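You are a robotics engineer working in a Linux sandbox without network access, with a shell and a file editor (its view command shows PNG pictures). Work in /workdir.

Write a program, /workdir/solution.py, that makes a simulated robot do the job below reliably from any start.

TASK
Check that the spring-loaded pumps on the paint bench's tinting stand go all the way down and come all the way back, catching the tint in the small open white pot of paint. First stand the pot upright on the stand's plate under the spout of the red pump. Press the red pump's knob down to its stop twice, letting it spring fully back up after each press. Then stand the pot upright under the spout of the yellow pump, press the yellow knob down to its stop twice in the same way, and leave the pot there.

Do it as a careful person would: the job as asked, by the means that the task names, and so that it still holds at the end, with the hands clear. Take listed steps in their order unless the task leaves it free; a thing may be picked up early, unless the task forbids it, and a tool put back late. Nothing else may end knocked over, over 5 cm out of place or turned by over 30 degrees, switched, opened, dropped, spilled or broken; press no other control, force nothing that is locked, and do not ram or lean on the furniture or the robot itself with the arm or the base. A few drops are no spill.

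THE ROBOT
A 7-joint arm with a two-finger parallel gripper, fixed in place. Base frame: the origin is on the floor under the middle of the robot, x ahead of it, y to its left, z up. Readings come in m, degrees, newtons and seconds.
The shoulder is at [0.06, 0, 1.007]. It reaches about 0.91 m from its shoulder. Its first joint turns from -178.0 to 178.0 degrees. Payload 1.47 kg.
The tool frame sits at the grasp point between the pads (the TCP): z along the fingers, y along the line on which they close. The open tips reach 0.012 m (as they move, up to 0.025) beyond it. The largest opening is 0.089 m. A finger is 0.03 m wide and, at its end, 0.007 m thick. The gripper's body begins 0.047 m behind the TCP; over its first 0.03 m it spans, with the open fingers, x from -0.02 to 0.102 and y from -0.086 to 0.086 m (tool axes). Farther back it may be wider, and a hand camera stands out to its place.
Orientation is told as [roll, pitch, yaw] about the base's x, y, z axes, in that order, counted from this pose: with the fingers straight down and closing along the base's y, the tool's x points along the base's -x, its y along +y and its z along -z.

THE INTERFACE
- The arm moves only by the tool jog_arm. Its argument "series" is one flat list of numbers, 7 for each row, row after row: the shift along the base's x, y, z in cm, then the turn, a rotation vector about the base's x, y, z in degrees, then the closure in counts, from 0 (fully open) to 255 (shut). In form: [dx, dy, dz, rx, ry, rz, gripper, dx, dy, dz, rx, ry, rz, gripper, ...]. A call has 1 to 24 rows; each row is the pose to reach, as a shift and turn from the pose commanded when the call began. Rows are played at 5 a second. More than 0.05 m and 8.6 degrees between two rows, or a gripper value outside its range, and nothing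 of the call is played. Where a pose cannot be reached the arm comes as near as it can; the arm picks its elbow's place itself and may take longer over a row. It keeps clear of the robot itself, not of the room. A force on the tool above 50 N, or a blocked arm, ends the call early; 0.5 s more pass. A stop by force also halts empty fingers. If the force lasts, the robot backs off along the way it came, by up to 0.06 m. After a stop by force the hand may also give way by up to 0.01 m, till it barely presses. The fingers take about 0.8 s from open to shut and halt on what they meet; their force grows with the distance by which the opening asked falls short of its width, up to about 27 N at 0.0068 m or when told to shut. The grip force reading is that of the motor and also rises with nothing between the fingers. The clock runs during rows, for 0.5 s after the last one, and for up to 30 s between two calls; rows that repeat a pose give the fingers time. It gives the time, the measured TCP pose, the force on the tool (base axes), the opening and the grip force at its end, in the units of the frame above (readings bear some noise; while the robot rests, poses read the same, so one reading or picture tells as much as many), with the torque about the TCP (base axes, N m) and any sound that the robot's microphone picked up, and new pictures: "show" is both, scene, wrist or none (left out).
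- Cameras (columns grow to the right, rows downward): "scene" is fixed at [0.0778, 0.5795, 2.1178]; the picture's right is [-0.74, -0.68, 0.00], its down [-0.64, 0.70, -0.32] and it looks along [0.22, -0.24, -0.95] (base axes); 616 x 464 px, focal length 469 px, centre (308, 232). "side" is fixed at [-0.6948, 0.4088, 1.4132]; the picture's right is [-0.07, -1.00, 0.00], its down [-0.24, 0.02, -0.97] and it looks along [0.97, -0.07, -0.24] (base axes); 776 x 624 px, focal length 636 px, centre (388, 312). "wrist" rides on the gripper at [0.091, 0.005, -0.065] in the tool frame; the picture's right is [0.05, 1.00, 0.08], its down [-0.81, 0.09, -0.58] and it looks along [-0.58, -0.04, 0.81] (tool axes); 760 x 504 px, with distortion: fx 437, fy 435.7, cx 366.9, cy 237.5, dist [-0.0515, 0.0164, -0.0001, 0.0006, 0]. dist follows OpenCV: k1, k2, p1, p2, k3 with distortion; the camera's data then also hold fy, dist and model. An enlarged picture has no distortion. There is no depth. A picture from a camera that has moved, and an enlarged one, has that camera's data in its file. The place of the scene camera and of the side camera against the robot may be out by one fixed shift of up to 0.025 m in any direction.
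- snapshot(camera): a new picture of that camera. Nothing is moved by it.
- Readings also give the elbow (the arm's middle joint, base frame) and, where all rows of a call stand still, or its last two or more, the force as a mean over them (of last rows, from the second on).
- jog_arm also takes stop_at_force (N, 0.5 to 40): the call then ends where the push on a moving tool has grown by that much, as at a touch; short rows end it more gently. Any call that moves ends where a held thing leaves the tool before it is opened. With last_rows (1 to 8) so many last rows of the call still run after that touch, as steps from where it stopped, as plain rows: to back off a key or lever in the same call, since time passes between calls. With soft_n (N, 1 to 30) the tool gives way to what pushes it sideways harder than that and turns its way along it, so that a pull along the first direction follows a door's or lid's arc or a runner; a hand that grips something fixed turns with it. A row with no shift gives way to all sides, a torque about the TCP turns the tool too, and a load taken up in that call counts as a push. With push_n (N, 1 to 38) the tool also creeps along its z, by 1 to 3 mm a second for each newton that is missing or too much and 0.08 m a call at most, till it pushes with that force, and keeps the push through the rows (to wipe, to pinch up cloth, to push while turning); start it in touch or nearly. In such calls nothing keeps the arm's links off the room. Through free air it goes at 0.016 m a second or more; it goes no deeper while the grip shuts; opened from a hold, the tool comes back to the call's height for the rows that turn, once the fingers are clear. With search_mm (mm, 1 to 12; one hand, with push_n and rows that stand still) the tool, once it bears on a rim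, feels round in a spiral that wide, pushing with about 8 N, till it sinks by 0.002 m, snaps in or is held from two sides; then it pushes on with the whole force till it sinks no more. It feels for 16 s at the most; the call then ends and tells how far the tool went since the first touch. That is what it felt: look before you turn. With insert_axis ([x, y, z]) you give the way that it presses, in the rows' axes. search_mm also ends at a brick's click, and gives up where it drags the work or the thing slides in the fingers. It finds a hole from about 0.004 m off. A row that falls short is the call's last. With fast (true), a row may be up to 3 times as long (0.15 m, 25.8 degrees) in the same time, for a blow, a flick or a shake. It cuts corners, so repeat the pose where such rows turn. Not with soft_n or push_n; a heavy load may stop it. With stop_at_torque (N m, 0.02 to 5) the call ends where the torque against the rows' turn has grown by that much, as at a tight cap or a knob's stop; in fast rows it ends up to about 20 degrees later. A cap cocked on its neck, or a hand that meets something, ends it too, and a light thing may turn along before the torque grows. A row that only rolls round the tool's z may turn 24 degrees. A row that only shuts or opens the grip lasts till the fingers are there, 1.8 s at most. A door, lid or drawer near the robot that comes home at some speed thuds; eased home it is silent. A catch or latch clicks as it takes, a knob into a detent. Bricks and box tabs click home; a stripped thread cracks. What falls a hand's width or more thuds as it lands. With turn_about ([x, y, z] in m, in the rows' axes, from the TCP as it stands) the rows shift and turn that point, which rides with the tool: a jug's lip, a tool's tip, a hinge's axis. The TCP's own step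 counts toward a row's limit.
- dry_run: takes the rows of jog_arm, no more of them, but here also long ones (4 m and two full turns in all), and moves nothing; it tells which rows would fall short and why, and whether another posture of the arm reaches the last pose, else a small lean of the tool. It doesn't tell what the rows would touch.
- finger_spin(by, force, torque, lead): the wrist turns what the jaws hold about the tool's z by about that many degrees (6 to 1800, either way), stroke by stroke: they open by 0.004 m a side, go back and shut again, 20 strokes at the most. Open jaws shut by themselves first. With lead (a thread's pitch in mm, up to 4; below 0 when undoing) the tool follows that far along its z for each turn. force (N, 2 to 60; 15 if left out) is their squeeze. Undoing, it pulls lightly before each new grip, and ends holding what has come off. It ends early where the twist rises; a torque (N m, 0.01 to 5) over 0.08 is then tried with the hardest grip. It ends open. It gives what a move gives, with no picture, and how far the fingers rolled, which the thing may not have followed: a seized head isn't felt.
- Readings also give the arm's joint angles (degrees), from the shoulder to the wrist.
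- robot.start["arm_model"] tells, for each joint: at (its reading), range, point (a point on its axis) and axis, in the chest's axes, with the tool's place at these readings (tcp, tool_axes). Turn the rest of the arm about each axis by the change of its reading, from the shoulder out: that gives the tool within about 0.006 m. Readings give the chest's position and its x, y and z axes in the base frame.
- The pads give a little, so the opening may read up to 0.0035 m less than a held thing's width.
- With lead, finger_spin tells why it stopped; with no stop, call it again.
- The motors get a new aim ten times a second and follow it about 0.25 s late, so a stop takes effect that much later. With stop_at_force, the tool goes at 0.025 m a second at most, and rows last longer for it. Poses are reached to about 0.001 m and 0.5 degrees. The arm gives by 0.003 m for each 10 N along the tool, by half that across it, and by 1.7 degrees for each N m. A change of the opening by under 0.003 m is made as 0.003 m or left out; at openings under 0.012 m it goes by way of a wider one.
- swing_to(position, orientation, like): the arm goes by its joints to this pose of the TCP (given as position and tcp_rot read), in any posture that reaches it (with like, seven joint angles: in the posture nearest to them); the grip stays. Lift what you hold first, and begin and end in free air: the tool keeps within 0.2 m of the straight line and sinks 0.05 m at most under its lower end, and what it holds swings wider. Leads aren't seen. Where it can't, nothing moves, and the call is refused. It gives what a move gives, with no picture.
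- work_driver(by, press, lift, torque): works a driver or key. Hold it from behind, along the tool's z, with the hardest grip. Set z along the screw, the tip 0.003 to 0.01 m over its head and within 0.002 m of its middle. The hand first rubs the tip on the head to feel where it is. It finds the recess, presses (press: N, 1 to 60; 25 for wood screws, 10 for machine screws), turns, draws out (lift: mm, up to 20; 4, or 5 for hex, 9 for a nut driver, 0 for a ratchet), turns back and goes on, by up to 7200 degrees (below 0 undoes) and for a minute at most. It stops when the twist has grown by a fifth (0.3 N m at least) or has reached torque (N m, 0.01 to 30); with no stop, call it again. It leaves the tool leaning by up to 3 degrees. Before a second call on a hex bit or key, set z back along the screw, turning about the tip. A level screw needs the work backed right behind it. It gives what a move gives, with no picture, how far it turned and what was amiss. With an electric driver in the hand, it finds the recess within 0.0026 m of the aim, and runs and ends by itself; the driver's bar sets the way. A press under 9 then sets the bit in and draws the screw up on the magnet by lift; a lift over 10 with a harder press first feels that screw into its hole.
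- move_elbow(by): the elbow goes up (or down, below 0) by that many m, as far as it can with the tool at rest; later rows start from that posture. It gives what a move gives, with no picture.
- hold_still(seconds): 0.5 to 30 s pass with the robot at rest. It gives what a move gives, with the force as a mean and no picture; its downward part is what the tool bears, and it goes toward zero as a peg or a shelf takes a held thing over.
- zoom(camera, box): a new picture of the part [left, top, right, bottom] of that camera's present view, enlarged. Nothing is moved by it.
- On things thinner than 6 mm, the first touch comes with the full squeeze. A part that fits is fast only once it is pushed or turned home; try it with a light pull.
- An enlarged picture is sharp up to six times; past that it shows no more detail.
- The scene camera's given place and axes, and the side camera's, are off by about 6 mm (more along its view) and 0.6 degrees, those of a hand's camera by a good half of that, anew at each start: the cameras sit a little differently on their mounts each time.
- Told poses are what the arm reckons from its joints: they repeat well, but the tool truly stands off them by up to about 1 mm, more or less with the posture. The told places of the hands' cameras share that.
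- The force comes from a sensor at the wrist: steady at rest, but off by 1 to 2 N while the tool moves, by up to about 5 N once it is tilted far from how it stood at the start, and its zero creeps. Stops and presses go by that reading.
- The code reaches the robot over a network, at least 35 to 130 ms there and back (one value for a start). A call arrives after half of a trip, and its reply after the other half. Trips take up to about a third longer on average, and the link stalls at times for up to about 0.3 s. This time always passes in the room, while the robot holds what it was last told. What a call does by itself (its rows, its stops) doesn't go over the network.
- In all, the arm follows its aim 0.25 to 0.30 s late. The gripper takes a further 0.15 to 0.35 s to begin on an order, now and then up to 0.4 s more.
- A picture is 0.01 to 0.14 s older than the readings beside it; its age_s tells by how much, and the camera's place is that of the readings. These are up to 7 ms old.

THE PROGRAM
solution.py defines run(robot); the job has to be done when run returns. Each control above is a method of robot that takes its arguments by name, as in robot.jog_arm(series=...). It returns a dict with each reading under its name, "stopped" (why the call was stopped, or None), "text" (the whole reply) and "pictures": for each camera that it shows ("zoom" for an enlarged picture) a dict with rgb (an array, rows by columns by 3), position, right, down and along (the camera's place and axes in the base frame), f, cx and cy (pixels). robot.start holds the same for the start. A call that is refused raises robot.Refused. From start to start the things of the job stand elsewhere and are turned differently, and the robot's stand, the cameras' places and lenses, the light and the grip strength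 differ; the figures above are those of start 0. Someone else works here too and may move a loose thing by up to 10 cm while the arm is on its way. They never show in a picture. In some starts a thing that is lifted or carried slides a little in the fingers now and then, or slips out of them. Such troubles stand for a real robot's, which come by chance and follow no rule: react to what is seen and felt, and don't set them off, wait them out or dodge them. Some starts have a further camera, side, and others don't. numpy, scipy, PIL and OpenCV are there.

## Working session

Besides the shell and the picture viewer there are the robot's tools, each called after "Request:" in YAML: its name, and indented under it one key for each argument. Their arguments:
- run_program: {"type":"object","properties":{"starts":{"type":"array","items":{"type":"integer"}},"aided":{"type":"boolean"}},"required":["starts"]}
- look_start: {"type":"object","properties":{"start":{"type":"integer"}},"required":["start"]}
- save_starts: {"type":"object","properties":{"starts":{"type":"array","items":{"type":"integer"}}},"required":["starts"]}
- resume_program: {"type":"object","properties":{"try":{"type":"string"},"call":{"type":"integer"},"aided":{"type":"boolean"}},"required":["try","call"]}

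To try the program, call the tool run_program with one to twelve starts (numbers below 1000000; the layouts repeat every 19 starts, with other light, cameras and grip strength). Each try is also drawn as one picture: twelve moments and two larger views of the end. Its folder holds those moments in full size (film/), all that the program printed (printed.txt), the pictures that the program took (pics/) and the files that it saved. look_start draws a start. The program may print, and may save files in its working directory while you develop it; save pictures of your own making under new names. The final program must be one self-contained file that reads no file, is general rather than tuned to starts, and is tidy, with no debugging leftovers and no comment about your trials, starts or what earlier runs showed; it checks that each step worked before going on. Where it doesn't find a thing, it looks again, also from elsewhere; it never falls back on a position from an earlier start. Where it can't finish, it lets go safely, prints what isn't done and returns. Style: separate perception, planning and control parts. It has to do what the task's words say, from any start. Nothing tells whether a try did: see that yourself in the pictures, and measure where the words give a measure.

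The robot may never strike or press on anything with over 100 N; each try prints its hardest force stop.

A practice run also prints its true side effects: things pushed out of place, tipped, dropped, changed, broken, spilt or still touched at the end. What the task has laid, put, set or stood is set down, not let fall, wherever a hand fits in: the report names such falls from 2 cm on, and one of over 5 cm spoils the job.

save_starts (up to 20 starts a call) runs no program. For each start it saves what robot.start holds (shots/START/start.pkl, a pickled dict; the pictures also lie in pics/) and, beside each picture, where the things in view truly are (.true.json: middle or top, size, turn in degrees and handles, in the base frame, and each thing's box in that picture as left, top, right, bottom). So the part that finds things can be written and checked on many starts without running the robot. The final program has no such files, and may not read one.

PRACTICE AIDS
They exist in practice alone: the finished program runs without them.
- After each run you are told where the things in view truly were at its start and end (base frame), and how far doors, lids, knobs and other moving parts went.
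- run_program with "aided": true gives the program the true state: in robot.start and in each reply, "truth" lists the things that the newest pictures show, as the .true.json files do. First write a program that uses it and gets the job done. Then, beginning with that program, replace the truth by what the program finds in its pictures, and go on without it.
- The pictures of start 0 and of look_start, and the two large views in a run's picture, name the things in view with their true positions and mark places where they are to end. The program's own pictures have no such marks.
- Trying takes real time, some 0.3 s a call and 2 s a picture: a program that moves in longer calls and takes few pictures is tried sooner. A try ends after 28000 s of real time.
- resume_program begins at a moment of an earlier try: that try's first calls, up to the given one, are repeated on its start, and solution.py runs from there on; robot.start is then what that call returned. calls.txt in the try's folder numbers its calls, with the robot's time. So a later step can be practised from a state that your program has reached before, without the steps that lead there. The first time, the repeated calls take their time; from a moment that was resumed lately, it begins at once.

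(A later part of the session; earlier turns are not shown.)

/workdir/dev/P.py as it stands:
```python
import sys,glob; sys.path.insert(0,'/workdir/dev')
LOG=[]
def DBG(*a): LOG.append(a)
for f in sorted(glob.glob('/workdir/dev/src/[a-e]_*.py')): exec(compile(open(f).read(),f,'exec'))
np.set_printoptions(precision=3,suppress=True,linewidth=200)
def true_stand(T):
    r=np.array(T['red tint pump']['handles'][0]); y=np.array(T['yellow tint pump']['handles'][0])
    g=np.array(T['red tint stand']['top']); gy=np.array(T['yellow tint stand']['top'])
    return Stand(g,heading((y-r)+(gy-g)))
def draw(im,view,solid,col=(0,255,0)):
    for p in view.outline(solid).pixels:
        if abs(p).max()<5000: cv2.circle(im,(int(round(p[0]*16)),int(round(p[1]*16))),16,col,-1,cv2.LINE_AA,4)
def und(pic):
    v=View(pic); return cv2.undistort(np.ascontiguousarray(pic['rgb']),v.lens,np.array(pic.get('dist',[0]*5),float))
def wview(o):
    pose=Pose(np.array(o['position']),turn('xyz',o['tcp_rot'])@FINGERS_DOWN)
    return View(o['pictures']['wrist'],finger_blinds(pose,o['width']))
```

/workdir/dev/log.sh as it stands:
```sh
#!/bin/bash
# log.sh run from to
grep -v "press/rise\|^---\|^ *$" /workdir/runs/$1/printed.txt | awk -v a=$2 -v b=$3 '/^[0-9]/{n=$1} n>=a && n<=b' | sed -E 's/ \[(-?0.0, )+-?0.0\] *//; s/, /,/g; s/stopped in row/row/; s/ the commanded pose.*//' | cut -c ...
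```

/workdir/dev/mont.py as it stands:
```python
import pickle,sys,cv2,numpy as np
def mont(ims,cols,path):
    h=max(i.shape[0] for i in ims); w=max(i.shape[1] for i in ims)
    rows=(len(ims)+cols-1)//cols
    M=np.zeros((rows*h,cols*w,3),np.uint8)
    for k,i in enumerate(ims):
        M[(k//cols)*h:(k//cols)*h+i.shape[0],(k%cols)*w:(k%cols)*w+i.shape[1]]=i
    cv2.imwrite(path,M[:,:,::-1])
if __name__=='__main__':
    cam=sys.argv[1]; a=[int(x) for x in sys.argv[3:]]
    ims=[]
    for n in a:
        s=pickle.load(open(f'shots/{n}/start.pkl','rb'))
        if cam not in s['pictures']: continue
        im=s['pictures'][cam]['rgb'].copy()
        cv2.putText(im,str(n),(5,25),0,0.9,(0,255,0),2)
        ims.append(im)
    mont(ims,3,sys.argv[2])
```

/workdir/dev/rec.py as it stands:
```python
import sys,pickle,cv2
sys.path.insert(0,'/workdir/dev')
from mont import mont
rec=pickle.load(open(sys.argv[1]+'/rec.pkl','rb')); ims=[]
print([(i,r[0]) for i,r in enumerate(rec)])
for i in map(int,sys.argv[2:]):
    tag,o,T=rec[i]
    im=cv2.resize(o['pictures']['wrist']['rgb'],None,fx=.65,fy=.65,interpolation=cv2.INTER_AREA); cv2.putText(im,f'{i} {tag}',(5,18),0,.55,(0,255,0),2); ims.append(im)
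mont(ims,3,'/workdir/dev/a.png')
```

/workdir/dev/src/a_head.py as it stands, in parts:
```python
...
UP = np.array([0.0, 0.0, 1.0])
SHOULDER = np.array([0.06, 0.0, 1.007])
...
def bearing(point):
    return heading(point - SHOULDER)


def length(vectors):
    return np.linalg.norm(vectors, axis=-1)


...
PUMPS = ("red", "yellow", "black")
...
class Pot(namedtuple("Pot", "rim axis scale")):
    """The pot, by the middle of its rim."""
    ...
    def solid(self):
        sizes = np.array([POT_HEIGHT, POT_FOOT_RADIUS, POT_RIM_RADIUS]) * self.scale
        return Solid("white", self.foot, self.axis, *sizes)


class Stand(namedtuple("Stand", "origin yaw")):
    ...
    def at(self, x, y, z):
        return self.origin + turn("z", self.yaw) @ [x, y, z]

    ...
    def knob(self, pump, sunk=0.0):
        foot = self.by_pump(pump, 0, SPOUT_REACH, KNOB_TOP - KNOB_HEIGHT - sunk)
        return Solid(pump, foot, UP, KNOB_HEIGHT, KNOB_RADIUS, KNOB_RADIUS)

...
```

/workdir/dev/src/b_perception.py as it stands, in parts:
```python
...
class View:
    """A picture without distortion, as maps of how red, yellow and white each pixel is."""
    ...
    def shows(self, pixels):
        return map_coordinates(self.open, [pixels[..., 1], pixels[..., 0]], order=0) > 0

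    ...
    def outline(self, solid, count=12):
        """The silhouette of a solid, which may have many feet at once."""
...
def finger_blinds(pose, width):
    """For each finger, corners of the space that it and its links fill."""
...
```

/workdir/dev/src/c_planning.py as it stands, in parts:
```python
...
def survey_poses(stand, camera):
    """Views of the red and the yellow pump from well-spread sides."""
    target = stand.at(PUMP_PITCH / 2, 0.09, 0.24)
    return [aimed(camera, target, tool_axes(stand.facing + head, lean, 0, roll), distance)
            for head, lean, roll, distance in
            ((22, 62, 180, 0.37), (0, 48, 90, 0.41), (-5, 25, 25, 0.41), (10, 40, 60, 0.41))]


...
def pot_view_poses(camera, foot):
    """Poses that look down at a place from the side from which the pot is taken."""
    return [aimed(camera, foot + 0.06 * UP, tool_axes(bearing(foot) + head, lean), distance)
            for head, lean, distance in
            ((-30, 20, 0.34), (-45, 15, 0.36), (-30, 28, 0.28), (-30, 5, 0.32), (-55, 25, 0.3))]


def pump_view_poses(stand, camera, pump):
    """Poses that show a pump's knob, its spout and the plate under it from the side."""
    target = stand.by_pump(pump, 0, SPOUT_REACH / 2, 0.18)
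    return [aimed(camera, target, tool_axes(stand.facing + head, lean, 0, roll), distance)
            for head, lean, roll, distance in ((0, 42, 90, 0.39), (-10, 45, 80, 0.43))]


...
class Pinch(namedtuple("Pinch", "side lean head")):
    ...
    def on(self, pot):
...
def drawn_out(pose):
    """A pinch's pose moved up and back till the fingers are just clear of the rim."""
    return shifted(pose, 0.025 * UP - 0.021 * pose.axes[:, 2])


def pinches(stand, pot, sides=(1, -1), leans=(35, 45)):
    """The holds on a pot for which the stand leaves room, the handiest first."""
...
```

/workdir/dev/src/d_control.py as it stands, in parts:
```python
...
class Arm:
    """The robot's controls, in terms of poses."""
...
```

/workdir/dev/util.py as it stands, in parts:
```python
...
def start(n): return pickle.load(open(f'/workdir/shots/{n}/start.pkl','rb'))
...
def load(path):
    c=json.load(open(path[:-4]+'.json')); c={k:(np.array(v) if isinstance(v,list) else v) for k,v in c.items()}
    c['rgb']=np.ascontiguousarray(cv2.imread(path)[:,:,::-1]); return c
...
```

Request:
run_program:
  starts: [9,11,18]
  aided: true

```text
start 9: the program ran to its end; ended at 465 s after 297 calls; force stops 0; side effects: none; picture: runs/014_start9/film.png
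truly, at the start (base frame, m): tinting pot middle [0.453, -0.121, 0.93], turned 134.0 degrees; red tint stand top [0.474, -0.337, 0.9], turned -136.0 degrees; red tint pump middle [0.552, -0.418, 1.19], slid to -0.0 (shut 0.0, open 0.013); yellow tint stand top [0.351, -0.454, 0.9], turned -136.0 degrees; yellow tint pump middle [0.429, -0.536, 1.19], slid to -0.0 (shut 0.0, open 0.013)
truly, at the end (base frame, m): tinting pot middle [0.35, -0.455, 0.945], turned 64.0 degrees; red tint stand top [0.474, -0.337, 0.9], turned -136.0 degrees; red tint pump middle [0.552, -0.418, 1.19], slid to -0.0 (shut 0.0, open 0.013); yellow tint stand top [0.351, -0.454, 0.9], turned -136.0 degrees; yellow tint pump middle [0.429, -0.536, 1.19], slid to -0.0 (shut 0.0, open 0.013); black tint pump middle [0.305, -0.653, 1.19], slid to -0.0 (shut 0.0, open 0.013)
truly, parts that move: red tint pump slides from 0 (shut) to 13 (open) mm: -0 at the start, -0 to 13 on the way, -0 at the end; yellow tint pump slides from 0 (shut) to 13 (open) mm: -0 at the start, -0 to 13 on the way, -0 at the end; black tint pump slides from 0 (shut) to 13 (open) mm: -0 at the start, -0 to -0 on the way, -0 at the end
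 1.2886] F [0.0, -0.2, 0.2] T [0.06, 0.01, 0.01] w 0.0 q [-86, -41, 15, 114, 28, 67, -116] pot [0.35, -0.455, 0.945] 0 [-0.0, -0.0, -0.0] 
297 inspect/look/rise 465.4 [0.2951, -0.3167, 1.2888] F [0.05, -0.21, 0.12] T [0.06, 0.01, 0.01] w 0.0 q [-86, -41, 15, 114, 28, 67, -116] pot [0.35, -0.455, 0.945] 0 [-0.0, -0.0, -0.0] 
   # pot [ 0.3501 -0.4555  0.9906] 0.076 1.001 0.0 1.0 1.0
   # knob [ 0.4731 -0.3341  0.9013  0.0007] 0.953
Done: both pumps went down to their stops and came back twice.
                                                                                                                                                                                                                                                                                                                                                                                                                                                                                                                                                                                                                                                                                                                                                                                                                                                                                                                                                                                                                                                                                                                                                                                                                                                                                                                                                                                                                                                                                                                                                                                                                                                                                                                                                                                                                                                                                                                                                                              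                                                                                                  .

start 11: the program ran to its end; ended at 358 s after 210 calls; force stops 0; side effects: none; picture: runs/014_start11/film.png
truly, at the start (base frame, m): tinting pot middle [0.497, -0.208, 0.917], turned 179.0 degrees; red tint stand top [0.358, -0.352, 0.887], turned -139.0 degrees; red tint pump middle [0.432, -0.436, 1.177], slid to -0.0 (shut 0.0, open 0.013); yellow tint stand top [0.23, -0.464, 0.887], turned -139.0 degrees; yellow tint pump middle [0.304, -0.548, 1.177], slid to -0.0 (shut 0.0, open 0.013)
truly, at the end (base frame, m): tinting pot middle [0.229, -0.463, 0.932], turned 130.0 degrees; red tint stand top [0.358, -0.352, 0.887], turned -139.0 degrees; red tint pump middle [0.432, -0.436, 1.177], slid to -0.0 (shut 0.0, open 0.013); yellow tint stand top [0.23, -0.464, 0.887], turned -139.0 degrees; yellow tint pump middle [0.304, -0.548, 1.177], slid to -0.0 (shut 0.0, open 0.013); black tint pump middle [0.176, -0.66, 1.177], slid to -0.0 (shut 0.0, open 0.013)
truly, parts that move: red tint pump slides from 0 (shut) to 13 (open) mm: -0 at the start, -0 to 13 on the way, -0 at the end; yellow tint pump slides from 0 (shut) to 13 (open) mm: -0 at the start, -0 to 13 on the way, -0 at the end; black tint pump slides from 0 (shut) to 13 (open) mm: -0 at the start, -0 to -0 on the way, -0 at the end
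 1.27] F [0.1, 1.3, 0.1] T [-0.14, 0.03, -0.11] w 0.0 q [85, 46, -173, 120, 32, 73, -130] pot [0.229, -0.463, 0.932] 0 [-0.0, -0.0, -0.0] 
210 inspect/look/rise 357.8 [0.1956, -0.3224, 1.27] F [0.15, 1.24, -0.01] T [-0.13, 0.02, -0.1] w 0.0 q [84, 46, -173, 120, 32, 73, -130] pot [0.229, -0.463, 0.932] 0 [-0.0, -0.0, -0.0] 
   # pot [ 0.2301 -0.4644  0.9778] 0.073 1.001 0.0 1.0 1.0
   # knob [ 0.3572 -0.348   0.8895  0.0008] 0.954
Done: both pumps went down to their stops and came back twice.
                                                                                                                                                                                                                                                                                                                                                                                                                                                                                                                                                                                                                                                                                                                                                                                                                                                                                                                                                                                                                                                                                                                                                                                                                                                                                                                                                                                                                                                                                                                                                                                                                                                                                                                                                                                                                                                                                                                                                                              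                                                                                                  .

start 18: the program ran to its end; ended at 396 s after 237 calls; force stops 0; side effects: none; picture: runs/014_start18/film.png
truly, at the start (base frame, m): tinting pot middle [0.562, -0.062, 0.92], turned 144.0 degrees; red tint stand top [0.467, -0.305, 0.89], turned -130.0 degrees; red tint pump middle [0.553, -0.377, 1.18], slid to -0.0 (shut 0.0, open 0.013); yellow tint stand top [0.358, -0.435, 0.89], turned -130.0 degrees; yellow tint pump middle [0.444, -0.507, 1.18], slid to -0.0 (shut 0.0, open 0.013)
truly, at the end (base frame, m): tinting pot middle [0.354, -0.434, 0.935], turned 95.0 degrees; red tint stand top [0.467, -0.305, 0.89], turned -130.0 degrees; red tint pump middle [0.553, -0.377, 1.18], slid to -0.0 (shut 0.0, open 0.013); yellow tint stand top [0.358, -0.435, 0.89], turned -130.0 degrees; yellow tint pump middle [0.444, -0.507, 1.18], slid to -0.0 (shut 0.0, open 0.013); black tint pump middle [0.335, -0.638, 1.18], slid to -0.0 (shut 0.0, open 0.013)
truly, parts that move: red tint pump slides from 0 (shut) to 13 (open) mm: -0 at the start, -0 to 13 on the way, -0 at the end; yellow tint pump slides from 0 (shut) to 13 (open) mm: -0 at the start, -0 to 13 on the way, -0 at the end; black tint pump slides from 0 (shut) to 13 (open) mm: -0 at the start, -0 to -0 on the way, -0 at the end
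, 1.2932] F [-0.2, -0.3, 0.4] T [0.06, 0.0, 0.02] w 0.0 q [2, -42, -27, 110, -30, 67, -73] pot [0.354, -0.434, 0.935] 0 [-0.0, -0.0, -0.0] 
237 inspect/look/rise 395.5 [0.3457, -0.3026, 1.2929] F [-0.3, -0.4, 0.31] T [0.08, 0.0, 0.04] w 0.0 q [2, -42, -27, 110, -30, 67, -73] pot [0.354, -0.434, 0.935] 0 [-0.0, -0.0, -0.0] 
   # pot [ 0.3534 -0.4345  0.98  ] 0.079 0.998 -0.0 1.0 1.0
   # knob [ 0.4647 -0.3008  0.8917  0.001 ] 0.964
Done: both pumps went down to their stops and came back twice.
                                                                                                                                                                                                                                                                                                                                                                                                                                                                                                                                                                                                                                                                                                                                                                                                                                                                                                                                                                                                                                                                                                                                                                                                                                                                                                                                                                                                                                                                                                                                                                                                                                                                                                                                                                                                                                                                                                                                                                              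                                                                                                  .
```

```bash
cd /workdir; python dev/summ.py 014
```

```text
== 014_start11 L11 Done standerr [-1. -1.  0.] 0.2 | sp 1/0.70 | sp 1/0.71 | stand 0.77 0.78 0.92 0.86 | pot n12 sup 0.92 | sag -0..3 tilt 3 sup 0.89 | knob 0.4 0.3 0.2 0.9 0.8 0.8 sup 0.94
   12.1mm 32N -88/75 TT | 13.8mm 32N -85/75 TT | 13.8mm 35N -113/68 TT | 12.4mm 34N -117/77 TT maxq [ 89  75 173 149  86 123 156] braces 4
== 014_start18 L18 Done standerr [-0. -3.  0.] -0.0 | sp 2/0.57 | sp 1/0.49 | stand 0.42 0.35 0.08 0.53 0.77 0.92 0.90 | pot n12 sup 0.90 | sag -1..1 tilt 1 sup 0.52 | knob 0.5 0.4 0.5 1.1 0.9 1.0 sup 0.95
   13.2mm 34N -86/68 TT | 12.9mm 34N -85/68 TT | 12.9mm 24N -79/70 TT | 12.8mm 24N -76/70 TT maxq [ 70  61  86 145  68 130 155] braces 8
== 014_start9 L9 Done standerr [-1. -1.  0.] 0.0 | sp 1/0.66 | sp 1/0.68 | stand 0.81 0.81 0.89 0.87 | pot n18 sup 0.92 | sag -0..15 tilt 5 sup 0.90 | knob 0.4 0.3 0.2 0.6 0.8 0.7 sup 0.93
   13.2mm 32N 73/74 TT | 12.8mm 32N 84/72 TT | 12.9mm 24N 77/70 TT | 12.3mm 23N 73/70 TT maxq [104  56  84 161  56 132 157] braces 8
    !    # SLID 0.007 -3.39 0.009 0.007 [-0.035  0.035  0.   ]
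    !    # SLID 0.012 -3.23 0.009 0.007 [-0.005  0.005  0.   ]
    !    # SLID 0.015 2.42 0.009 0.006 [-0. -0.  0.]
```

```bash
cd /workdir; dev/log.sh 014_start9 20 92 170 | grep -v "carry/move\|# pot" | sed -E 's/ T \[[^]]*\]//; s/ q \[[^]]*\]//'; dev/log.sh 014_start18 0 22 200; python dev/rec.py runs/014_start18 1 2 3 4 5 6 >/dev/null
```

```text
20 search_pot/look/rise 33.0 [0.4739,-0.0749,1.1709] F [-0.11,-0.18,0.45] w 0.0368 pot [0.453,-0.121,0.93] 0
22 close_in/go_to/move 36.5 [0.4097,-0.1387,1.0175] F [0.2,-0.4,0.4] w 0.0368 pot [0.453,-0.121,0.93] 0
23 close_in/look/rise 37.9 [0.4098,-0.1386,1.0176] F [0.14,-0.36,0.44] w 0.0368 pot [0.453,-0.121,0.93] 0
24 move_pot/zero_force/rise 39.4 [0.4098,-0.1386,1.0176] F [0.15,-0.36,0.45] w 0.0368 pot [0.453,-0.121,0.93] 0
25 stand_pot_under/move_pot/move 44.8 [0.4197,-0.1468,0.9762] F [-0.2,-0.3,0.2] w 0.0368 pot [0.453,-0.121,0.93] 0
26 move_pot/grip/rise 46.8 [0.4204,-0.1476,0.976] F [-0.2,-0.41,0.59] w 0.0088 pot [0.453,-0.124,0.93] 0
28 carry/look/rise 50.5 [0.4195,-0.1469,1.0037] F [-0.23,-0.34,-3.03] w 0.0088 pot [0.452,-0.123,0.958] 0
   # sag -0.364 1.58 1.0
30 carry/look/rise 54.5 [0.4219,-0.1761,1.0041] F [-0.09,-0.18,-2.86] w 0.0072 pot [0.46,-0.158,0.954] 5
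   # sag 2.715 4.523 0.924
32 carry/look/rise 58.6 [0.4238,-0.2047,1.0038] F [0.07,-0.04,-2.78] w 0.0072 pot [0.464,-0.189,0.954] 5
   # sag 2.026 4.051 0.963
34 carry/look/rise 62.6 [0.4252,-0.2332,1.0045] F [-0.14,-0.1,-2.94] w 0.0072 pot [0.466,-0.219,0.954] 5
   # sag 7.098 4.94 0.937
   # SLID 0.007 -3.39 0.009 0.007 [-0.035  0.035  0.   ]
37 let_go/set_down/move 71.8 [0.3901,-0.1982,0.9831] F [0.2,-0.4,-2.3] w 0.0072 pot [0.431,-0.184,0.933] 5STOP row 18: the
38 let_go/set_down/rise 73.2 [0.3902,-0.1985,0.9831] F [0.02,-0.7,-0.84] w 0.0072 pot [0.431,-0.185,0.933] 5
39 let_go/set_down/rise 74.6 [0.3901,-0.1987,0.983] F [-0.62,-1.19,2.18] w 0.0072 pot [0.431,-0.185,0.933] 5
40 let_go/grip/rise 77.5 [0.3898,-0.1984,0.983] F [0.15,-0.32,-0.22] w 0.0368 pot [0.429,-0.185,0.93] 0
41 move_pot/let_go/move 80.5 [0.3833,-0.1891,1.0238] F [0.0,-0.3,0.0] w 0.0368 pot [0.429,-0.185,0.93] 0
42 let_go/grip/rise 81.9 [0.3832,-0.1892,1.0235] F [-0.05,-0.28,0.07] w 0.0368 pot [0.429,-0.185,0.93] 0
44 search_pot/go_to/move 84.8 [0.3141,-0.103,1.1716] F [-0.1,0.1,0.2] w 0.0368 pot [0.429,-0.185,0.93] 0
45 search_pot/look/rise 86.3 [0.3142,-0.1032,1.1714] F [-0.09,0.07,0.12] w 0.0368 pot [0.429,-0.185,0.93] 0
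47 close_in/go_to/move 89.3 [0.3836,-0.1947,1.017] F [-0.1,-0.2,0.2] w 0.0368 pot [0.429,-0.185,0.93] 0
48 close_in/look/rise 90.7 [0.3836,-0.1946,1.0174] F [-0.15,-0.21,0.29] w 0.0368 pot [0.429,-0.185,0.93] 0
49 move_pot/zero_force/rise 92.2 [0.3835,-0.1946,1.0174] F [-0.14,-0.21,0.29] w 0.0368 pot [0.429,-0.185,0.93] 0
50 stand_pot_under/move_pot/move 97.4 [0.3922,-0.205,0.976] F [0.0,-0.1,0.4] w 0.0368 pot [0.429,-0.185,0.93] 0
51 move_pot/grip/rise 99.4 [0.3922,-0.205,0.976] F [0.14,-0.21,0.43] w 0.0088 pot [0.429,-0.186,0.931] 1
53 carry/look/rise 103.1 [0.3918,-0.206,1.0034] F [0.04,-0.17,-2.94] w 0.0067 pot [0.435,-0.193,0.948] 5
   # sag 12.082 5.09 0.977
   # SLID 0.012 -3.23 0.009 0.007 [-0.005  0.005  0.   ]
56 let_go/set_down/move 110.1 [0.3867,-0.201,0.9882] F [0.0,0.0,-1.7] w 0.0067 pot [0.43,-0.188,0.933] 5STOP row 17: the
57 let_go/set_down/rise 111.6 [0.3868,-0.2013,0.9882] F [-0.16,-0.71,-0.48] w 0.0067 pot [0.43,-0.188,0.933] 5
58 let_go/set_down/rise 113.0 [0.3872,-0.2006,0.9881] F [-0.65,-1.63,2.56] w 0.0067 pot [0.431,-0.188,0.933] 5
59 let_go/grip/rise 115.9 [0.387,-0.2003,0.9882] F [0.11,-0.31,0.13] w 0.0365 pot [0.429,-0.188,0.93] 0
60 move_pot/let_go/move 118.9 [0.3794,-0.1921,1.0284] F [0.1,-0.5,0.2] w 0.0365 pot [0.429,-0.188,0.93] 0
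61 let_go/grip/rise 120.3 [0.3794,-0.1921,1.0282] F [0.05,-0.47,0.25] w 0.0365 pot [0.429,-0.188,0.93] 0
63 search_pot/go_to/move 123.2 [0.3126,-0.1034,1.1716] F [-0.1,-0.2,0.0] w 0.0365 pot [0.429,-0.188,0.93] 0
64 search_pot/look/rise 124.6 [0.3127,-0.1037,1.1713] F [-0.12,-0.14,0.06] w 0.0365 pot [0.429,-0.188,0.93] 0
66 close_in/go_to/move 127.7 [0.3832,-0.199,1.018] F [-0.2,-0.3,0.3] w 0.0365 pot [0.429,-0.188,0.93] 0
67 close_in/look/rise 129.1 [0.3831,-0.1988,1.0181] F [-0.13,-0.29,0.25] w 0.0365 pot [0.429,-0.188,0.93] 0
68 move_pot/zero_force/rise 130.6 [0.3831,-0.1988,1.0181] F [-0.14,-0.31,0.24] w 0.0365 pot [0.429,-0.188,0.93] 0
69 stand_pot_under/move_pot/move 136.0 [0.3921,-0.2083,0.9754] F [0.0,-0.2,0.5] w 0.0365 pot [0.429,-0.188,0.93] 0
70 move_pot/grip/rise 138.1 [0.392,-0.2083,0.9754] F [-0.07,-0.18,0.41] w 0.0091 pot [0.429,-0.191,0.931] 1
72 carry/look/rise 141.9 [0.3906,-0.2085,1.0038] F [0.01,-0.4,-3.02] w 0.0091 pot [0.428,-0.191,0.959] 1
   # sag 0.197 1.516 1.032
74 carry/look/rise 145.9 [0.3999,-0.2363,1.0039] F [-0.07,-0.32,-3.09] w 0.0091 pot [0.438,-0.22,0.959] 1
   # sag 0.005 1.213 1.0
76 carry/look/rise 149.9 [0.4076,-0.2644,1.0042] F [-0.12,-0.23,-2.97] w 0.0091 pot [0.446,-0.25,0.96] 1
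   # sag 0.629 1.526 1.0
78 carry/look/rise 153.8 [0.417,-0.2918,1.0046] F [0.11,-0.14,-3.15] w 0.0091 pot [0.456,-0.279,0.96] 1
   # sag 0.249 1.437 1.0
80 carry/look/rise 157.8 [0.4248,-0.3204,1.0049] F [-1.2,-0.21,2.66] w 0.0056 pot [0.467,-0.308,0.945] 0
   # sag 14.952 0.75 0.9
   # SLID 0.015 2.42 0.009 0.006 [-0. -0.  0.]
81 let_go/set_down/rise 159.3 [0.4248,-0.3205,1.0049] F [-1.14,-0.23,3.67] w 0.0056 pot [0.467,-0.308,0.945] 0
82 let_go/grip/rise 161.6 [0.4246,-0.3201,1.0023] F [-0.1,-0.27,1.09] w 0.0368 pot [0.467,-0.308,0.945] 0
83 move_pot/let_go/move 164.6 [0.419,-0.3099,1.0445] F [0.1,-0.2,-0.1] w 0.0368 pot [0.467,-0.308,0.945] 0
84 let_go/grip/rise 166.1 [0.419,-0.3099,1.0447] F [-0.04,-0.32,-0.01] w 0.0368 pot [0.467,-0.308,0.945] 0
86 search_pot/go_to/move 168.9 [0.3676,-0.212,1.1863] F [0.1,-0.1,0.2] w 0.0368 pot [0.467,-0.308,0.945] 0
87 search_pot/look/rise 170.4 [0.3677,-0.2121,1.1863] F [-0.06,-0.01,0.23] w 0.0368 pot [0.467,-0.308,0.945] 0
89 close_in/go_to/move 173.4 [0.4203,-0.3108,1.0321] F [-0.2,-0.1,0.1] w 0.0368 pot [0.467,-0.308,0.945] 0
90 close_in/look/rise 174.8 [0.4202,-0.3107,1.0323] F [-0.12,-0.18,0.2] w 0.0368 pot [0.467,-0.308,0.945] 0
91 move_pot/zero_force/rise 176.3 [0.4202,-0.3107,1.0322] F [-0.14,-0.16,0.21] w 0.0368 pot [0.467,-0.308,0.945] 0
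92 stand_pot_under/move_pot/move 181.5 [0.4267,-0.3223,0.9906] F [0.1,-0.3,0.0] w 0.0368 pot [0.467,-0.308,0.945] 0
0 start 0.0 [0.3236,-0.041,1.2294] FT [0.0,0.0,0.0] w 0.0888 q [67,-46,-31,98,-26,120,-150] pot [0.562,-0.062,0.92] 0 [-0.0,-0.0] 
1 survey/look_round/move 2.1 [0.3232,-0.0402,1.2991] F [0.1,0.2,0.0] T [-0.02,0.0,-0.01] w 0.0888 q [70,-34,-34,77,-24,130,-155] pot [0.562,-0.062,0.92] 0
2 survey/look_round/move 7.5 [0.3094,-0.1285,1.3172] F [0.1,0.1,0.3] T [-0.01,0.03,0.0] w 0.0888 q [29,-31,-24,80,-20,118,-67] pot [0.562,-0.062,0.92] 0
3 survey/look_round/move 12.8 [0.3112,-0.258,1.3167] F [-0.4,-0.4,0.4] T [0.09,0.01,0.07] w 0.0888 q [-13,-56,-13,127,-34,53,25] pot [0.562,-0.062,0.92] 0
4 look_round/look/rise 14.2 [0.3111,-0.258,1.3168] F [-0.51,-0.33,0.55] T [0.07,0.01,0.06] w 0.0888 q [-13,-56,-13,127,-34,53,24] pot [0.562,-0.062,0.92] 0
   # stand [   0.4646   -0.2995    0.8925 -129.9392] 0.425
5 survey/look_round/move 16.8 [0.3922,-0.1394,1.3176] F [-0.3,-0.6,0.7] T [0.08,0.04,0.1] w 0.0888 q [0,-54,-10,128,-25,50,18] pot [0.562,-0.062,0.92] 0
6 look_round/look/rise 18.2 [0.3919,-0.1397,1.3176] F [-0.33,-0.61,0.66] T [0.07,0.03,0.08] w 0.0888 q [0,-54,-10,128,-25,50,18] pot [0.562,-0.062,0.92] 0
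   # stand [  0.3947  -0.2641   0.8956 -78.7418] 0.349
7 survey/look_round/move 20.8 [0.4201,-0.0002,1.3161] F [-0.2,-1.0,0.6] T [0.08,0.05,0.12] w 0.0888 q [15,-53,-7,128,-17,47,13] pot [0.562,-0.062,0.92] 0
8 look_round/look/rise 22.3 [0.4199,-0.0002,1.3163] F [-0.37,-0.66,0.59] T [0.06,0.05,0.09] w 0.0888 q [15,-53,-7,128,-17,47,12] pot [0.562,-0.062,0.92] 0
9 survey/look_round/move 25.4 [0.3549,0.2069,1.317] F [0.1,-0.9,0.6] T [0.02,0.07,0.08] w 0.0888 q [39,-53,-2,129,-4,46,3] pot [0.562,-0.062,0.92] 0
10 look_round/look/rise 26.8 [0.3548,0.2067,1.3176] F [-0.14,-0.64,0.71] T [0.01,0.06,0.05] w 0.0888 q [39,-53,-2,129,-4,46,3] pot [0.562,-0.062,0.92] 0
11 survey/look_round/move 30.0 [0.183,0.3382,1.3165] F [0.0,-0.7,0.9] T [-0.05,0.04,0.02] w 0.0888 q [63,-53,3,129,7,46,-5] pot [0.562,-0.062,0.92] 0
12 look_round/look/rise 31.4 [0.1833,0.338,1.3166] F [-0.11,-0.61,0.79] T [-0.05,0.04,0.01] w 0.0888 q [63,-53,3,129,7,46,-5] pot [0.562,-0.062,0.92] 0
13 survey/look_round/move 35.5 [0.3983,0.1235,1.3173] F [-0.2,-0.6,0.7] T [0.03,0.08,0.06] w 0.0888 q [29,-53,-4,128,-10,47,7] pot [0.562,-0.062,0.92] 0
14 look_round/look/rise 37.0 [0.3983,0.1235,1.3172] F [-0.17,-0.63,0.78] T [0.03,0.08,0.06] w 0.0888 q [29,-53,-4,128,-10,47,7] pot [0.562,-0.062,0.92] 0
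   # stand [  0.4459   0.2092   0.9161 -64.1988] 0.081
15 survey/look_round/move 41.4 [0.3547,-0.2063,1.3169] F [-0.4,-0.2,0.2] T [0.04,0.0,0.05] w 0.0888 q [-6,-55,-12,127,-31,52,23] pot [0.562,-0.062,0.92] 0
16 look_round/look/rise 42.8 [0.3547,-0.2063,1.3169] F [-0.38,-0.3,0.37] T [0.07,0.01,0.06] w 0.0888 q [-6,-55,-12,127,-31,52,23] pot [0.562,-0.062,0.92] 0
   # stand [   0.4642   -0.2992    0.893  -129.7679] 0.532
18 survey/go_to/move 45.9 [0.2897,-0.3842,1.3315] F [-0.2,-0.4,0.8] T [0.08,0.09,0.06] w 0.0888 q [15,-61,-43,109,-27,55,-14] pot [0.562,-0.062,0.92] 0
19 survey/look/rise 47.3 [0.2898,-0.3839,1.3314] F [-0.22,-0.46,0.77] T [0.08,0.09,0.07] w 0.0888 q [15,-61,-43,109,-27,54,-14] pot [0.562,-0.062,0.92] 0
   # stand [   0.4647   -0.3006    0.892  -130.1193] 0.768
21 survey/go_to/move 51.7 [0.3867,-0.2107,1.3488] F [-0.6,-0.3,0.4] T [0.08,-0.02,0.07] w 0.0888 q [21,-43,-20,105,-44,77,-54] pot [0.562,-0.062,0.92] 0
22 survey/look/rise 53.1 [0.3866,-0.2109,1.3488] F [-0.5,-0.32,0.35] T [0.06,-0.01,0.06] w 0.0888 q [21,-44,-20,105,-44,77,-54] pot [0.562,-0.062,0.92] 0
   # stand [   0.4631   -0.3007    0.8897 -129.8952] 0.922
```

View /workdir/dev/a.png

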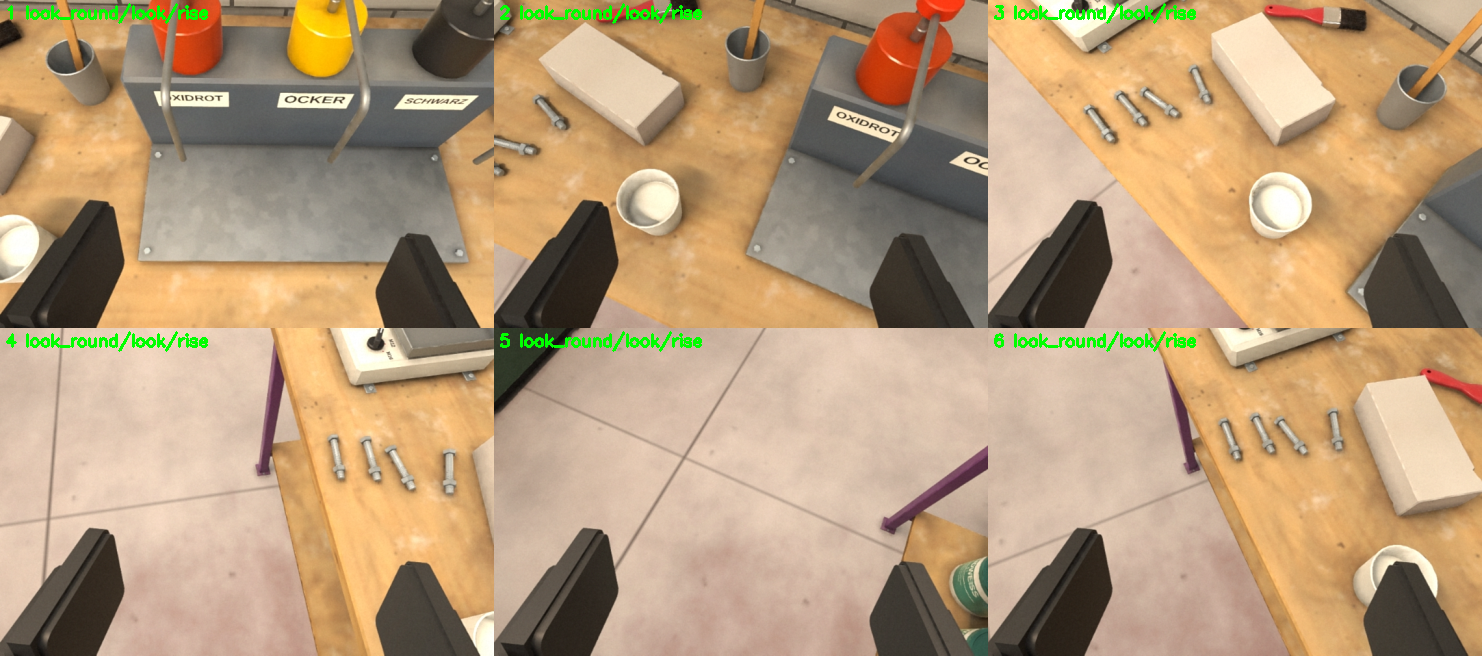

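```bash
cd /workdir; cat > dev/t_cam.py <<'E'
import glob,json,pickle,sys,numpy as np
sys.path.insert(0,'/workdir/dev')
from P import *
def starts():
    for d in sorted(glob.glob('/workdir/shots/*'),key=lambda s:int(s.split('/')[-1])):
        T={}
        for f in glob.glob(d+'/pics/*.true.json'): T.update({t['name']:t for t in json.load(open(f))['things']})
        s=pickle.load(open(d+'/start.pkl','rb'))
        class R: start=s
        yield int(d.split('/')[-1]),s,T,true_stand(T),Arm(R)
if __name__=='__main__':
    rows=[]
    for n,s,T,ts,arm in starts():
        p=s['pictures']['wrist']; h,w=p['rgb'].shape[:2]; a=arm.camera.axes[:,2]; tilt=np.degrees(np.arctan2(-a[0],a[2]))
        up=np.degrees(np.arctan(p['cy']/p['f'])); dn=np.degrees(np.arctan((h-p['cy'])/p['f']))
        rows.append([n,tilt,np.degrees(np.arcsin(a[1])),up,dn,tilt-up,tilt+dn,p['f'],w,h,*arm.camera.position*1000,*s['tcp_rot'],s['joint angles'][6],bearing(np.array(s['position'])),bearing(ts.at(.085,.16,0)),length((ts.at(.085,.16,0)-SHOULDER)[:2])*1000])
    r=np.array(rows); np.set_printoptions(precision=0)
    print(r.min(0)); print(np.median(r,0)); print(r.max(0)); print(r[r[:,0]==18]); print(np.sort(r[:,5])); print(np.sort(r[:,16]))
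E
python dev/t_cam.py
```

```text
[   0.   26.   -4.   26.   25.   -5.   54.  417.  760.  504.   83.   -6.  -70.   -0.   -0.   -0. -158.  -14.  -58.  609.]
[  30.   32.    0.   28.   28.    4.   60.  475.  760.  504.   89.    2.  -67.    0.    0.    0. -141.    4.  -45.  650.]
[500059.     36.      4.     32.     32.      9.     67.    517.    760.    504.     95.      7.    -63.      0.      0.      0.    162.     21.     49.    698.]
[[  18.   35.   -2.   26.   26.    8.   61.  511.  760.  504.   87.   -5.  -65.    0.    0.    0. -150.   -9.  -45.  670.]]
[-5. -3. -3. -2. -2. -1. -1. -1. -1. -0. -0. -0.  0.  0.  0.  1.  1.  1.  2.  2.  2.  2.  3.  3.  3.  3.  4.  4.  4.  4.  4.  4.  4.  4.  4.  5.  5.  5.  5.  5.  5.  5.  6.  6.  6.  6.  6.  6.  7.
  7.  7.  7.  8.  8.  8.  8.  8.  9.  9.  9.]
[-158. -158. -157. -157. -156. -153. -153. -152. -152. -152. -151. -150. -150. -148. -148. -148. -148. -148. -148. -147. -146. -146. -146. -146. -146. -145. -145. -145. -142. -141. -141. -141. -140.
 -139. -139. -139. -139. -139. -139. -139. -139. -139. -138. -138. -138.  123.  123.  123.  124.  124.  124.  124.  124.  124.  162.  162.  162.  162.  162.  162.]
```

```bash
cd /workdir; for r in 014_start11 014_start18; do grep -h "press_knob/\(go_to\|brace\|move\|unbrace\)\|inspect/go_to\|SHORT" runs/$r/printed.txt | sed -E 's/ F \[[^]]*\] T \[[^]]*\] w [0-9.]+//; s/ pot.*//' | cut -c1-120; done; grep -h "# step" runs/014_start11/printed.txt | tail -32 | tr -d '#\n' | sed 's/ *step//g; s/False/;/g'
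```

```text
51 inspect/go_to/move 102.2 [0.3235, -0.2087, 1.2699] q [2, -52, -12, 121, -36, 76, -52]
54 dry press_knob/go_to/can_follow SHORT would fall short: row 2 (row 2: the arm is stretched; short by 0.005 m and 0.0 
55 dry press_knob/go_to/can_follow SHORT would fall short: row 3 (row 3: the arm is stretched; short by 0.005 m and 0.0 
56 dry press_knob/go_to/can_follow SHORT would fall short: row 3 (row 3: the arm is stretched; short by 0.005 m and 0.0 
58 press_knob/go_to/move 110.5 [0.4651, -0.4734, 1.2526] q [-19, 18, -43, 60, 17, 77, -7]
59 work_pump/press_knob/brace 111.6 [0.465, -0.4732, 1.2526] q [-10, 23, -59, 59, 26, 79, -11]
60 work_pump/press_knob/brace 112.8 [0.4655, -0.4728, 1.2525] q [-3, 32, -81, 58, 43, 85, -18]
61 work_pump/press_knob/move 114.9 [0.4645, -0.4729, 1.2317] q [2, 31, -83, 65, 42, 80, -19]
77 work_pump/press_knob/move 141.6 [0.4659, -0.4729, 1.2529] q [-4, 32, -80, 58, 43, 85, -17]
78 work_pump/press_knob/unbrace 143.3 [0.4656, -0.473, 1.2526] q [-31, 16, -25, 60, 8, 76, -4]
80 inspect/go_to/move 147.8 [0.3228, -0.2091, 1.2701] q [-11, -51, -8, 123, -27, 70, -59]
83 dry press_knob/go_to/can_follow SHORT would fall short: row 2 (row 2: the arm is stretched; short by 0.006 m and 0.0 
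84 dry press_knob/go_to/can_follow SHORT would fall short: row 3 (row 3: the arm is stretched; short by 0.006 m and 0.0 
85 dry press_knob/go_to/can_follow SHORT would fall short: row 3 (row 3: the arm is stretched; short by 0.006 m and 0.0 
87 press_knob/go_to/move 155.5 [0.4648, -0.4732, 1.2528] q [-30, 16, -26, 60, 10, 76, -4]
88 work_pump/press_knob/brace 156.8 [0.4649, -0.4727, 1.2532] q [-13, 20, -53, 60, 22, 78, -10]
89 work_pump/press_knob/brace 158.1 [0.466, -0.4725, 1.2526] q [-4, 31, -79, 58, 42, 84, -18]
90 work_pump/press_knob/move 160.1 [0.4649, -0.4731, 1.2308] q [1, 30, -81, 66, 40, 79, -18]
106 work_pump/press_knob/move 186.8 [0.465, -0.473, 1.2528] q [-4, 30, -77, 58, 40, 83, -17]
107 work_pump/press_knob/unbrace 188.1 [0.4655, -0.4723, 1.2529] q [-12, 21, -54, 60, 22, 78, -10]
109 inspect/go_to/move 192.6 [0.3227, -0.2098, 1.2695] q [11, -54, -15, 120, -42, 81, -48]
147 inspect/go_to/move 263.8 [0.1951, -0.3217, 1.2694] q [2, -65, -26, 118, -44, 81, -69]
150 dry press_knob/go_to/can_follow SHORT would fall short: row 2 (row 2: the arm is stretched; short by 0.024 m and 1.0
151 dry press_knob/go_to/can_follow SHORT would fall short: row 3 (row 3: the arm is stretched; short by 0.024 m and 1.0
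152 dry press_knob/go_to/can_follow SHORT would fall short: row 3 (row 3: the arm is stretched; short by 0.024 m and 1.0
153 dry press_knob/go_to/can_follow SHORT would fall short: row 2 (row 2: the arm is stretched; short by 0.004 m and 0.0
155 press_knob/go_to/move 270.6 [0.2408, -0.4244, 1.2616] q [0, -40, -39, 106, -38, 71, -26]
156 press_knob/go_to/move 273.5 [0.336, -0.5852, 1.2536] q [83, -31, -119, 48, -35, 84, 13]
157 work_pump/press_knob/move 275.5 [0.3377, -0.5855, 1.2304] q [79, -29, -117, 56, -34, 79, 13]
174 work_pump/press_knob/move 304.0 [0.3374, -0.5857, 1.2529] q [84, -32, -117, 47, -37, 85, 13]
175 work_pump/press_knob/unbrace 305.0 [0.3367, -0.5862, 1.2528] q [89, -28, -131, 48, -27, 83, 9]
177 inspect/go_to/move 310.0 [0.1963, -0.3213, 1.2701] q [84, 46, -172, 120, 32, 73, -130]
180 dry press_knob/go_to/can_follow SHORT would fall short: row 1, 2 (row 1: the arm is stretched; short by 0.003 m and 
181 dry press_knob/go_to/can_follow SHORT would fall short: row 2, 3 (row 2: the arm is stretched; short by 0.004 m and 
182 dry press_knob/go_to/can_follow SHORT would fall short: row 3 (row 3: the arm is stretched; short by 0.024 m and 0.0
183 dry press_knob/go_to/can_follow SHORT would fall short: row 2 (row 2: the arm is stretched; short by 0.006 m and 0.0
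184 dry press_knob/go_to/can_follow SHORT would fall short: row 3 (row 3: the arm is stretched; short by 0.006 m and 0.0
185 dry press_knob/go_to/can_follow SHORT would fall short: row 3 (row 3: the arm is stretched; short by 0.006 m and 0.0
187 press_knob/go_to/move 318.4 [0.3369, -0.5839, 1.2529] q [77, -24, -122, 60, -27, 74, 12]
188 work_pump/press_knob/move 320.4 [0.3368, -0.584, 1.2312] q [73, -22, -120, 67, -26, 69, 12]
206 work_pump/press_knob/move 350.4 [0.3369, -0.5841, 1.2528] q [76, -25, -119, 60, -29, 74, 12]
207 work_pump/press_knob/unbrace 351.5 [0.337, -0.5839, 1.2529] q [85, -20, -137, 60, -18, 71, 8]
209 inspect/go_to/move 356.4 [0.1956, -0.3222, 1.27] q [85, 46, -173, 120, 32, 73, -130]
66 inspect/go_to/move 139.4 [0.4551, -0.1722, 1.293] q [15, -33, -18, 107, -36, 70, -51]
69 dry press_knob/go_to/can_follow SHORT would fall short: row 1, 2 (row 1: the arm is stretched; short by 0.023 m and 7
70 dry press_knob/go_to/can_follow SHORT would fall short: row 2, 3 (row 2: the arm is stretched; short by 0.023 m and 6
71 dry press_knob/go_to/can_follow SHORT would fall short: row 2, 3 (row 2: the arm is stretched; short by 0.023 m and 6
72 dry press_knob/go_to/can_follow SHORT would fall short: row 2 (row 2: the arm is stretched; short by 0.022 m and 0.0 
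73 dry press_knob/go_to/can_follow SHORT would fall short: row 3 (row 3: the arm is stretched; short by 0.022 m and 0.0 
74 dry press_knob/go_to/can_follow SHORT would fall short: row 3 (row 3: the arm is stretched; short by 0.022 m and 0.0 
76 press_knob/go_to/move 147.9 [0.5878, -0.4065, 1.2569] q [-15, 27, -41, 49, 23, 77, -8]
77 work_pump/press_knob/brace 149.0 [0.5866, -0.4071, 1.2561] q [-9, 30, -53, 49, 32, 78, -11]
78 work_pump/press_knob/brace 150.3 [0.5878, -0.4059, 1.2562] q [-2, 39, -81, 47, 55, 85, -17]
79 work_pump/press_knob/move 152.3 [0.5875, -0.4062, 1.2343] q [3, 39, -82, 56, 53, 81, -20]
96 work_pump/press_knob/move 181.1 [0.5874, -0.4063, 1.2561] q [-2, 39, -80, 48, 53, 85, -17]
97 work_pump/press_knob/unbrace 182.6 [0.5873, -0.4064, 1.2563] q [-15, 26, -39, 50, 21, 75, -8]
99 inspect/go_to/move 187.0 [0.4551, -0.1728, 1.2931] q [12, -32, -16, 107, -33, 69, -52]
102 dry press_knob/go_to/can_follow SHORT would fall short: row 1, 2 (row 1: the arm is stretched; short by 0.022 m and 
103 dry press_knob/go_to/can_follow SHORT would fall short: row 2, 3 (row 2: the arm is stretched; short by 0.024 m and 
104 dry press_knob/go_to/can_follow SHORT would fall short: row 2, 3 (row 2: the arm is stretched; short by 0.023 m and 
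105 dry press_knob/go_to/can_follow SHORT would fall short: row 2 (row 2: the arm is stretched; short by 0.022 m and 0.0
106 dry press_knob/go_to/can_follow SHORT would fall short: row 3 (row 3: the arm is stretched; short by 0.022 m and 0.0
107 dry press_knob/go_to/can_follow SHORT would fall short: row 3 (row 3: the arm is stretched; short by 0.022 m and 0.0
109 press_knob/go_to/move 194.9 [0.5889, -0.4057, 1.255] q [-16, 26, -38, 49, 21, 76, -8]
110 work_pump/press_knob/brace 196.1 [0.5882, -0.4059, 1.2559] q [-9, 30, -53, 49, 31, 78, -11]
111 work_pump/press_knob/brace 197.4 [0.588, -0.4056, 1.2562] q [-3, 38, -78, 47, 52, 85, -17]
112 work_pump/press_knob/move 199.4 [0.5879, -0.4066, 1.2337] q [3, 38, -80, 57, 51, 79, -19]
129 work_pump/press_knob/move 228.2 [0.5879, -0.4061, 1.2557] q [-3, 38, -77, 48, 51, 84, -17]
130 work_pump/press_knob/unbrace 229.8 [0.5877, -0.4061, 1.2562] q [-20, 24, -29, 50, 16, 74, -6]
132 inspect/go_to/move 234.2 [0.4553, -0.1723, 1.2931] q [1, -31, -10, 108, -27, 66, -56]
170 inspect/go_to/move 306.3 [0.3466, -0.3029, 1.2929] q [-6, -39, -23, 111, -23, 64, -78]
173 dry press_knob/go_to/can_follow SHORT would fall short: row 1, 2 (row 1: the arm is stretched; short by 0.03 m and 1
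174 dry press_knob/go_to/can_follow SHORT would fall short: row 2, 3 (row 2: the arm is stretched; short by 0.033 m and 
175 dry press_knob/go_to/can_follow SHORT would fall short: row 2, 3 (row 2: the arm is stretched; short by 0.031 m and 
176 dry press_knob/go_to/can_follow SHORT would fall short: row 1, 2 (row 1: the arm is stretched; short by 0.011 m and 
177 dry press_knob/go_to/can_follow SHORT would fall short: row 2, 3 (row 2: the arm is stretched; short by 0.01 m and 3
178 dry press_knob/go_to/can_follow SHORT would fall short: row 2, 3 (row 2: the arm is stretched; short by 0.011 m and 
179 dry press_knob/go_to/can_follow SHORT would fall short: row 2 (row 2: the arm is stretched; short by 0.013 m and 0.0
180 dry press_knob/go_to/can_follow SHORT would fall short: row 3 (row 3: the arm is stretched; short by 0.013 m and 0.0
181 dry press_knob/go_to/can_follow SHORT would fall short: row 3 (row 3: the arm is stretched; short by 0.012 m and 0.0
183 press_knob/go_to/move 315.6 [0.478, -0.5351, 1.2561] q [-28, 24, -38, 55, 20, 68, -8]
184 work_pump/press_knob/brace 316.7 [0.4776, -0.5347, 1.2561] q [-19, 28, -55, 55, 31, 70, -12]
185 work_pump/press_knob/brace 318.0 [0.4773, -0.5349, 1.2561] q [-13, 36, -76, 54, 49, 76, -18]
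186 work_pump/press_knob/move 320.0 [0.478, -0.5354, 1.2338] q [-8, 36, -77, 61, 48, 71, -19]
200 work_pump/press_knob/move 344.0 [0.4777, -0.535, 1.2555] q [-14, 35, -74, 54, 47, 75, -17]
201 work_pump/press_knob/unbrace 345.7 [0.4777, -0.5356, 1.2563] q [-35, 22, -25, 56, 13, 67, -5]
203 inspect/go_to/move 350.4 [0.3461, -0.3023, 1.2926] q [-19, -37, -17, 111, -13, 62, -85]
206 dry press_knob/go_to/can_follow SHORT would fall short: row 1, 2 (row 1: the arm is stretched; short by 0.03 m and 1
207 dry press_knob/go_to/can_follow SHORT would fall short: row 2, 3 (row 2: the arm is stretched; short by 0.031 m and 
208 dry press_knob/go_to/can_follow SHORT would fall short: row 2, 3 (row 2: the arm is stretched; short by 0.031 m and 
209 dry press_knob/go_to/can_follow SHORT would fall short: row 1, 2 (row 1: the arm is stretched; short by 0.01 m and 3
210 dry press_knob/go_to/can_follow SHORT would fall short: row 2, 3 (row 2: the arm is stretched; short by 0.011 m and 
211 dry press_knob/go_to/can_follow SHORT would fall short: row 2, 3 (row 2: the arm is stretched; short by 0.012 m and 
212 dry press_knob/go_to/can_follow SHORT would fall short: row 2 (row 2: the arm is stretched; short by 0.012 m and 0.0
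213 dry press_knob/go_to/can_follow SHORT would fall short: row 3 (row 3: the arm is stretched; short by 0.013 m and 0.0
214 dry press_knob/go_to/can_follow SHORT would fall short: row 3 (row 3: the arm is stretched; short by 0.012 m and 0.0
216 press_knob/go_to/move 359.1 [0.4776, -0.5348, 1.2565] q [-36, 22, -24, 56, 12, 67, -5]
217 work_pump/press_knob/brace 360.4 [0.4775, -0.5349, 1.2563] q [-23, 26, -46, 55, 25, 69, -10]
218 work_pump/press_knob/brace 361.7 [0.4776, -0.535, 1.2562] q [-14, 34, -71, 54, 45, 74, -17]
219 work_pump/press_knob/move 363.8 [0.4779, -0.5354, 1.2343] q [-9, 33, -72, 61, 43, 70, -18]
233 work_pump/press_knob/move 388.0 [0.4776, -0.5353, 1.2563] q [-15, 34, -70, 53, 44, 75, -16]
234 work_pump/press_knob/unbrace 389.3 [0.4774, -0.5355, 1.2562] q [-23, 26, -48, 55, 27, 69, -11]
236 inspect/go_to/move 394.0 [0.3454, -0.3023, 1.2932] q [2, -42, -27, 110, -30, 67, -73]
 13.35 26.38 ; 13.75 28.94 ; 13.75 31.82 True 1.95 0.04 ; 0.35 1.57 ; 1.35 4.0 ; 2.75 7.18 ; 4.25 10.1 ; 5.75 13.19 ; 6.95 16.34 ; 8.65 19.36 ; 10.35 22.72 ; 11.35 25.12 ; 12.15 27.3 ; 12.95 29.29 ; 13.75 31.73 ; 13.75 34.71 True 1.25 -0.03 ; 1.55 0.03 ; -0.65 2.55 ; 0.15 4.48 ; 2.05 7.64 ; 3.45 10.6 ; 4.45 13.49 ; 5.95 16.51 ; 7.35 19.37 ; 8.75 22.81 ; 10.05 25.7 ; 11.05 27.62 ; 11.95 29.48 ; 12.45 31.16 ; 12.45 33.85 True
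```

```bash
cd /workdir; cat > dev/t_vis.py <<'E'
from t_cam import *
def fake(s,arm,pose,width):
    p=dict(s['pictures']['wrist']); ax=(pose.axes@arm.camera.axes).T
    p.update(position=pose.position+pose.axes@arm.camera.position,right=ax[0],down=ax[1],along=ax[2])
    return View(p,finger_blinds(pose,width))
def vis(v,sol): o=v.outline(sol); return o.shares@v.shows(o.pixels)
R=[]
for n,s,T,ts,arm in starts():
    r=[]
    for pose in survey_poses(ts,arm.camera):
        v=fake(s,arm,pose,.088); r.append(min(vis(v,f(p)) for p in PUMPS[:2] for f in(ts.can,ts.knob)))
    for pose in pump_view_poses(ts,arm.camera,'red'):
        v=fake(s,arm,pose,.037); r+=[vis(v,ts.knob('red')),vis(v,Pot(ts.origin+.09*UP,UP,1).solid())]
    for pose in pot_view_poses(arm.camera,ts.origin)[:3]:
        v=fake(s,arm,pose,.037); r+=[vis(v,Pot(ts.origin+.09*UP,UP,1).solid())]
    pot=Pot(ts.origin+.09*UP,UP,1)
    for side in (1,-1):
        pin=next(pinches(ts,pot,[side])); r+=[vis(fake(s,arm,drawn_out(pin.on(pot)),.037),pot.solid()),vis(fake(s,arm,pin.on(pot),.009),pot.solid())]
    R.append(r)
np.set_printoptions(precision=2); print(np.min(R,0)); print(np.percentile(R,10,axis=0)); print(np.median(R,0)); N=[x[0] for x in starts()]; print([N[i] for i in np.argmin(R,0)])
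E
cd dev; python t_vis.py
```

```text
[0.7  0.77 1.   1.   1.   1.   1.   1.   1.   1.   0.97 0.46 0.25 0.57 0.39]
[0.99 1.   1.   1.   1.   1.   1.   1.   1.   1.   1.   0.62 0.4  0.63 0.47]
[1.   1.   1.   1.   1.   1.   1.   1.   1.   1.   1.   0.71 0.64 0.72 0.59]
[500047, 500055, 9, 3, 32, 500040, 17, 500057, 1, 29, 38, 22, 22, 38, 500054]
```

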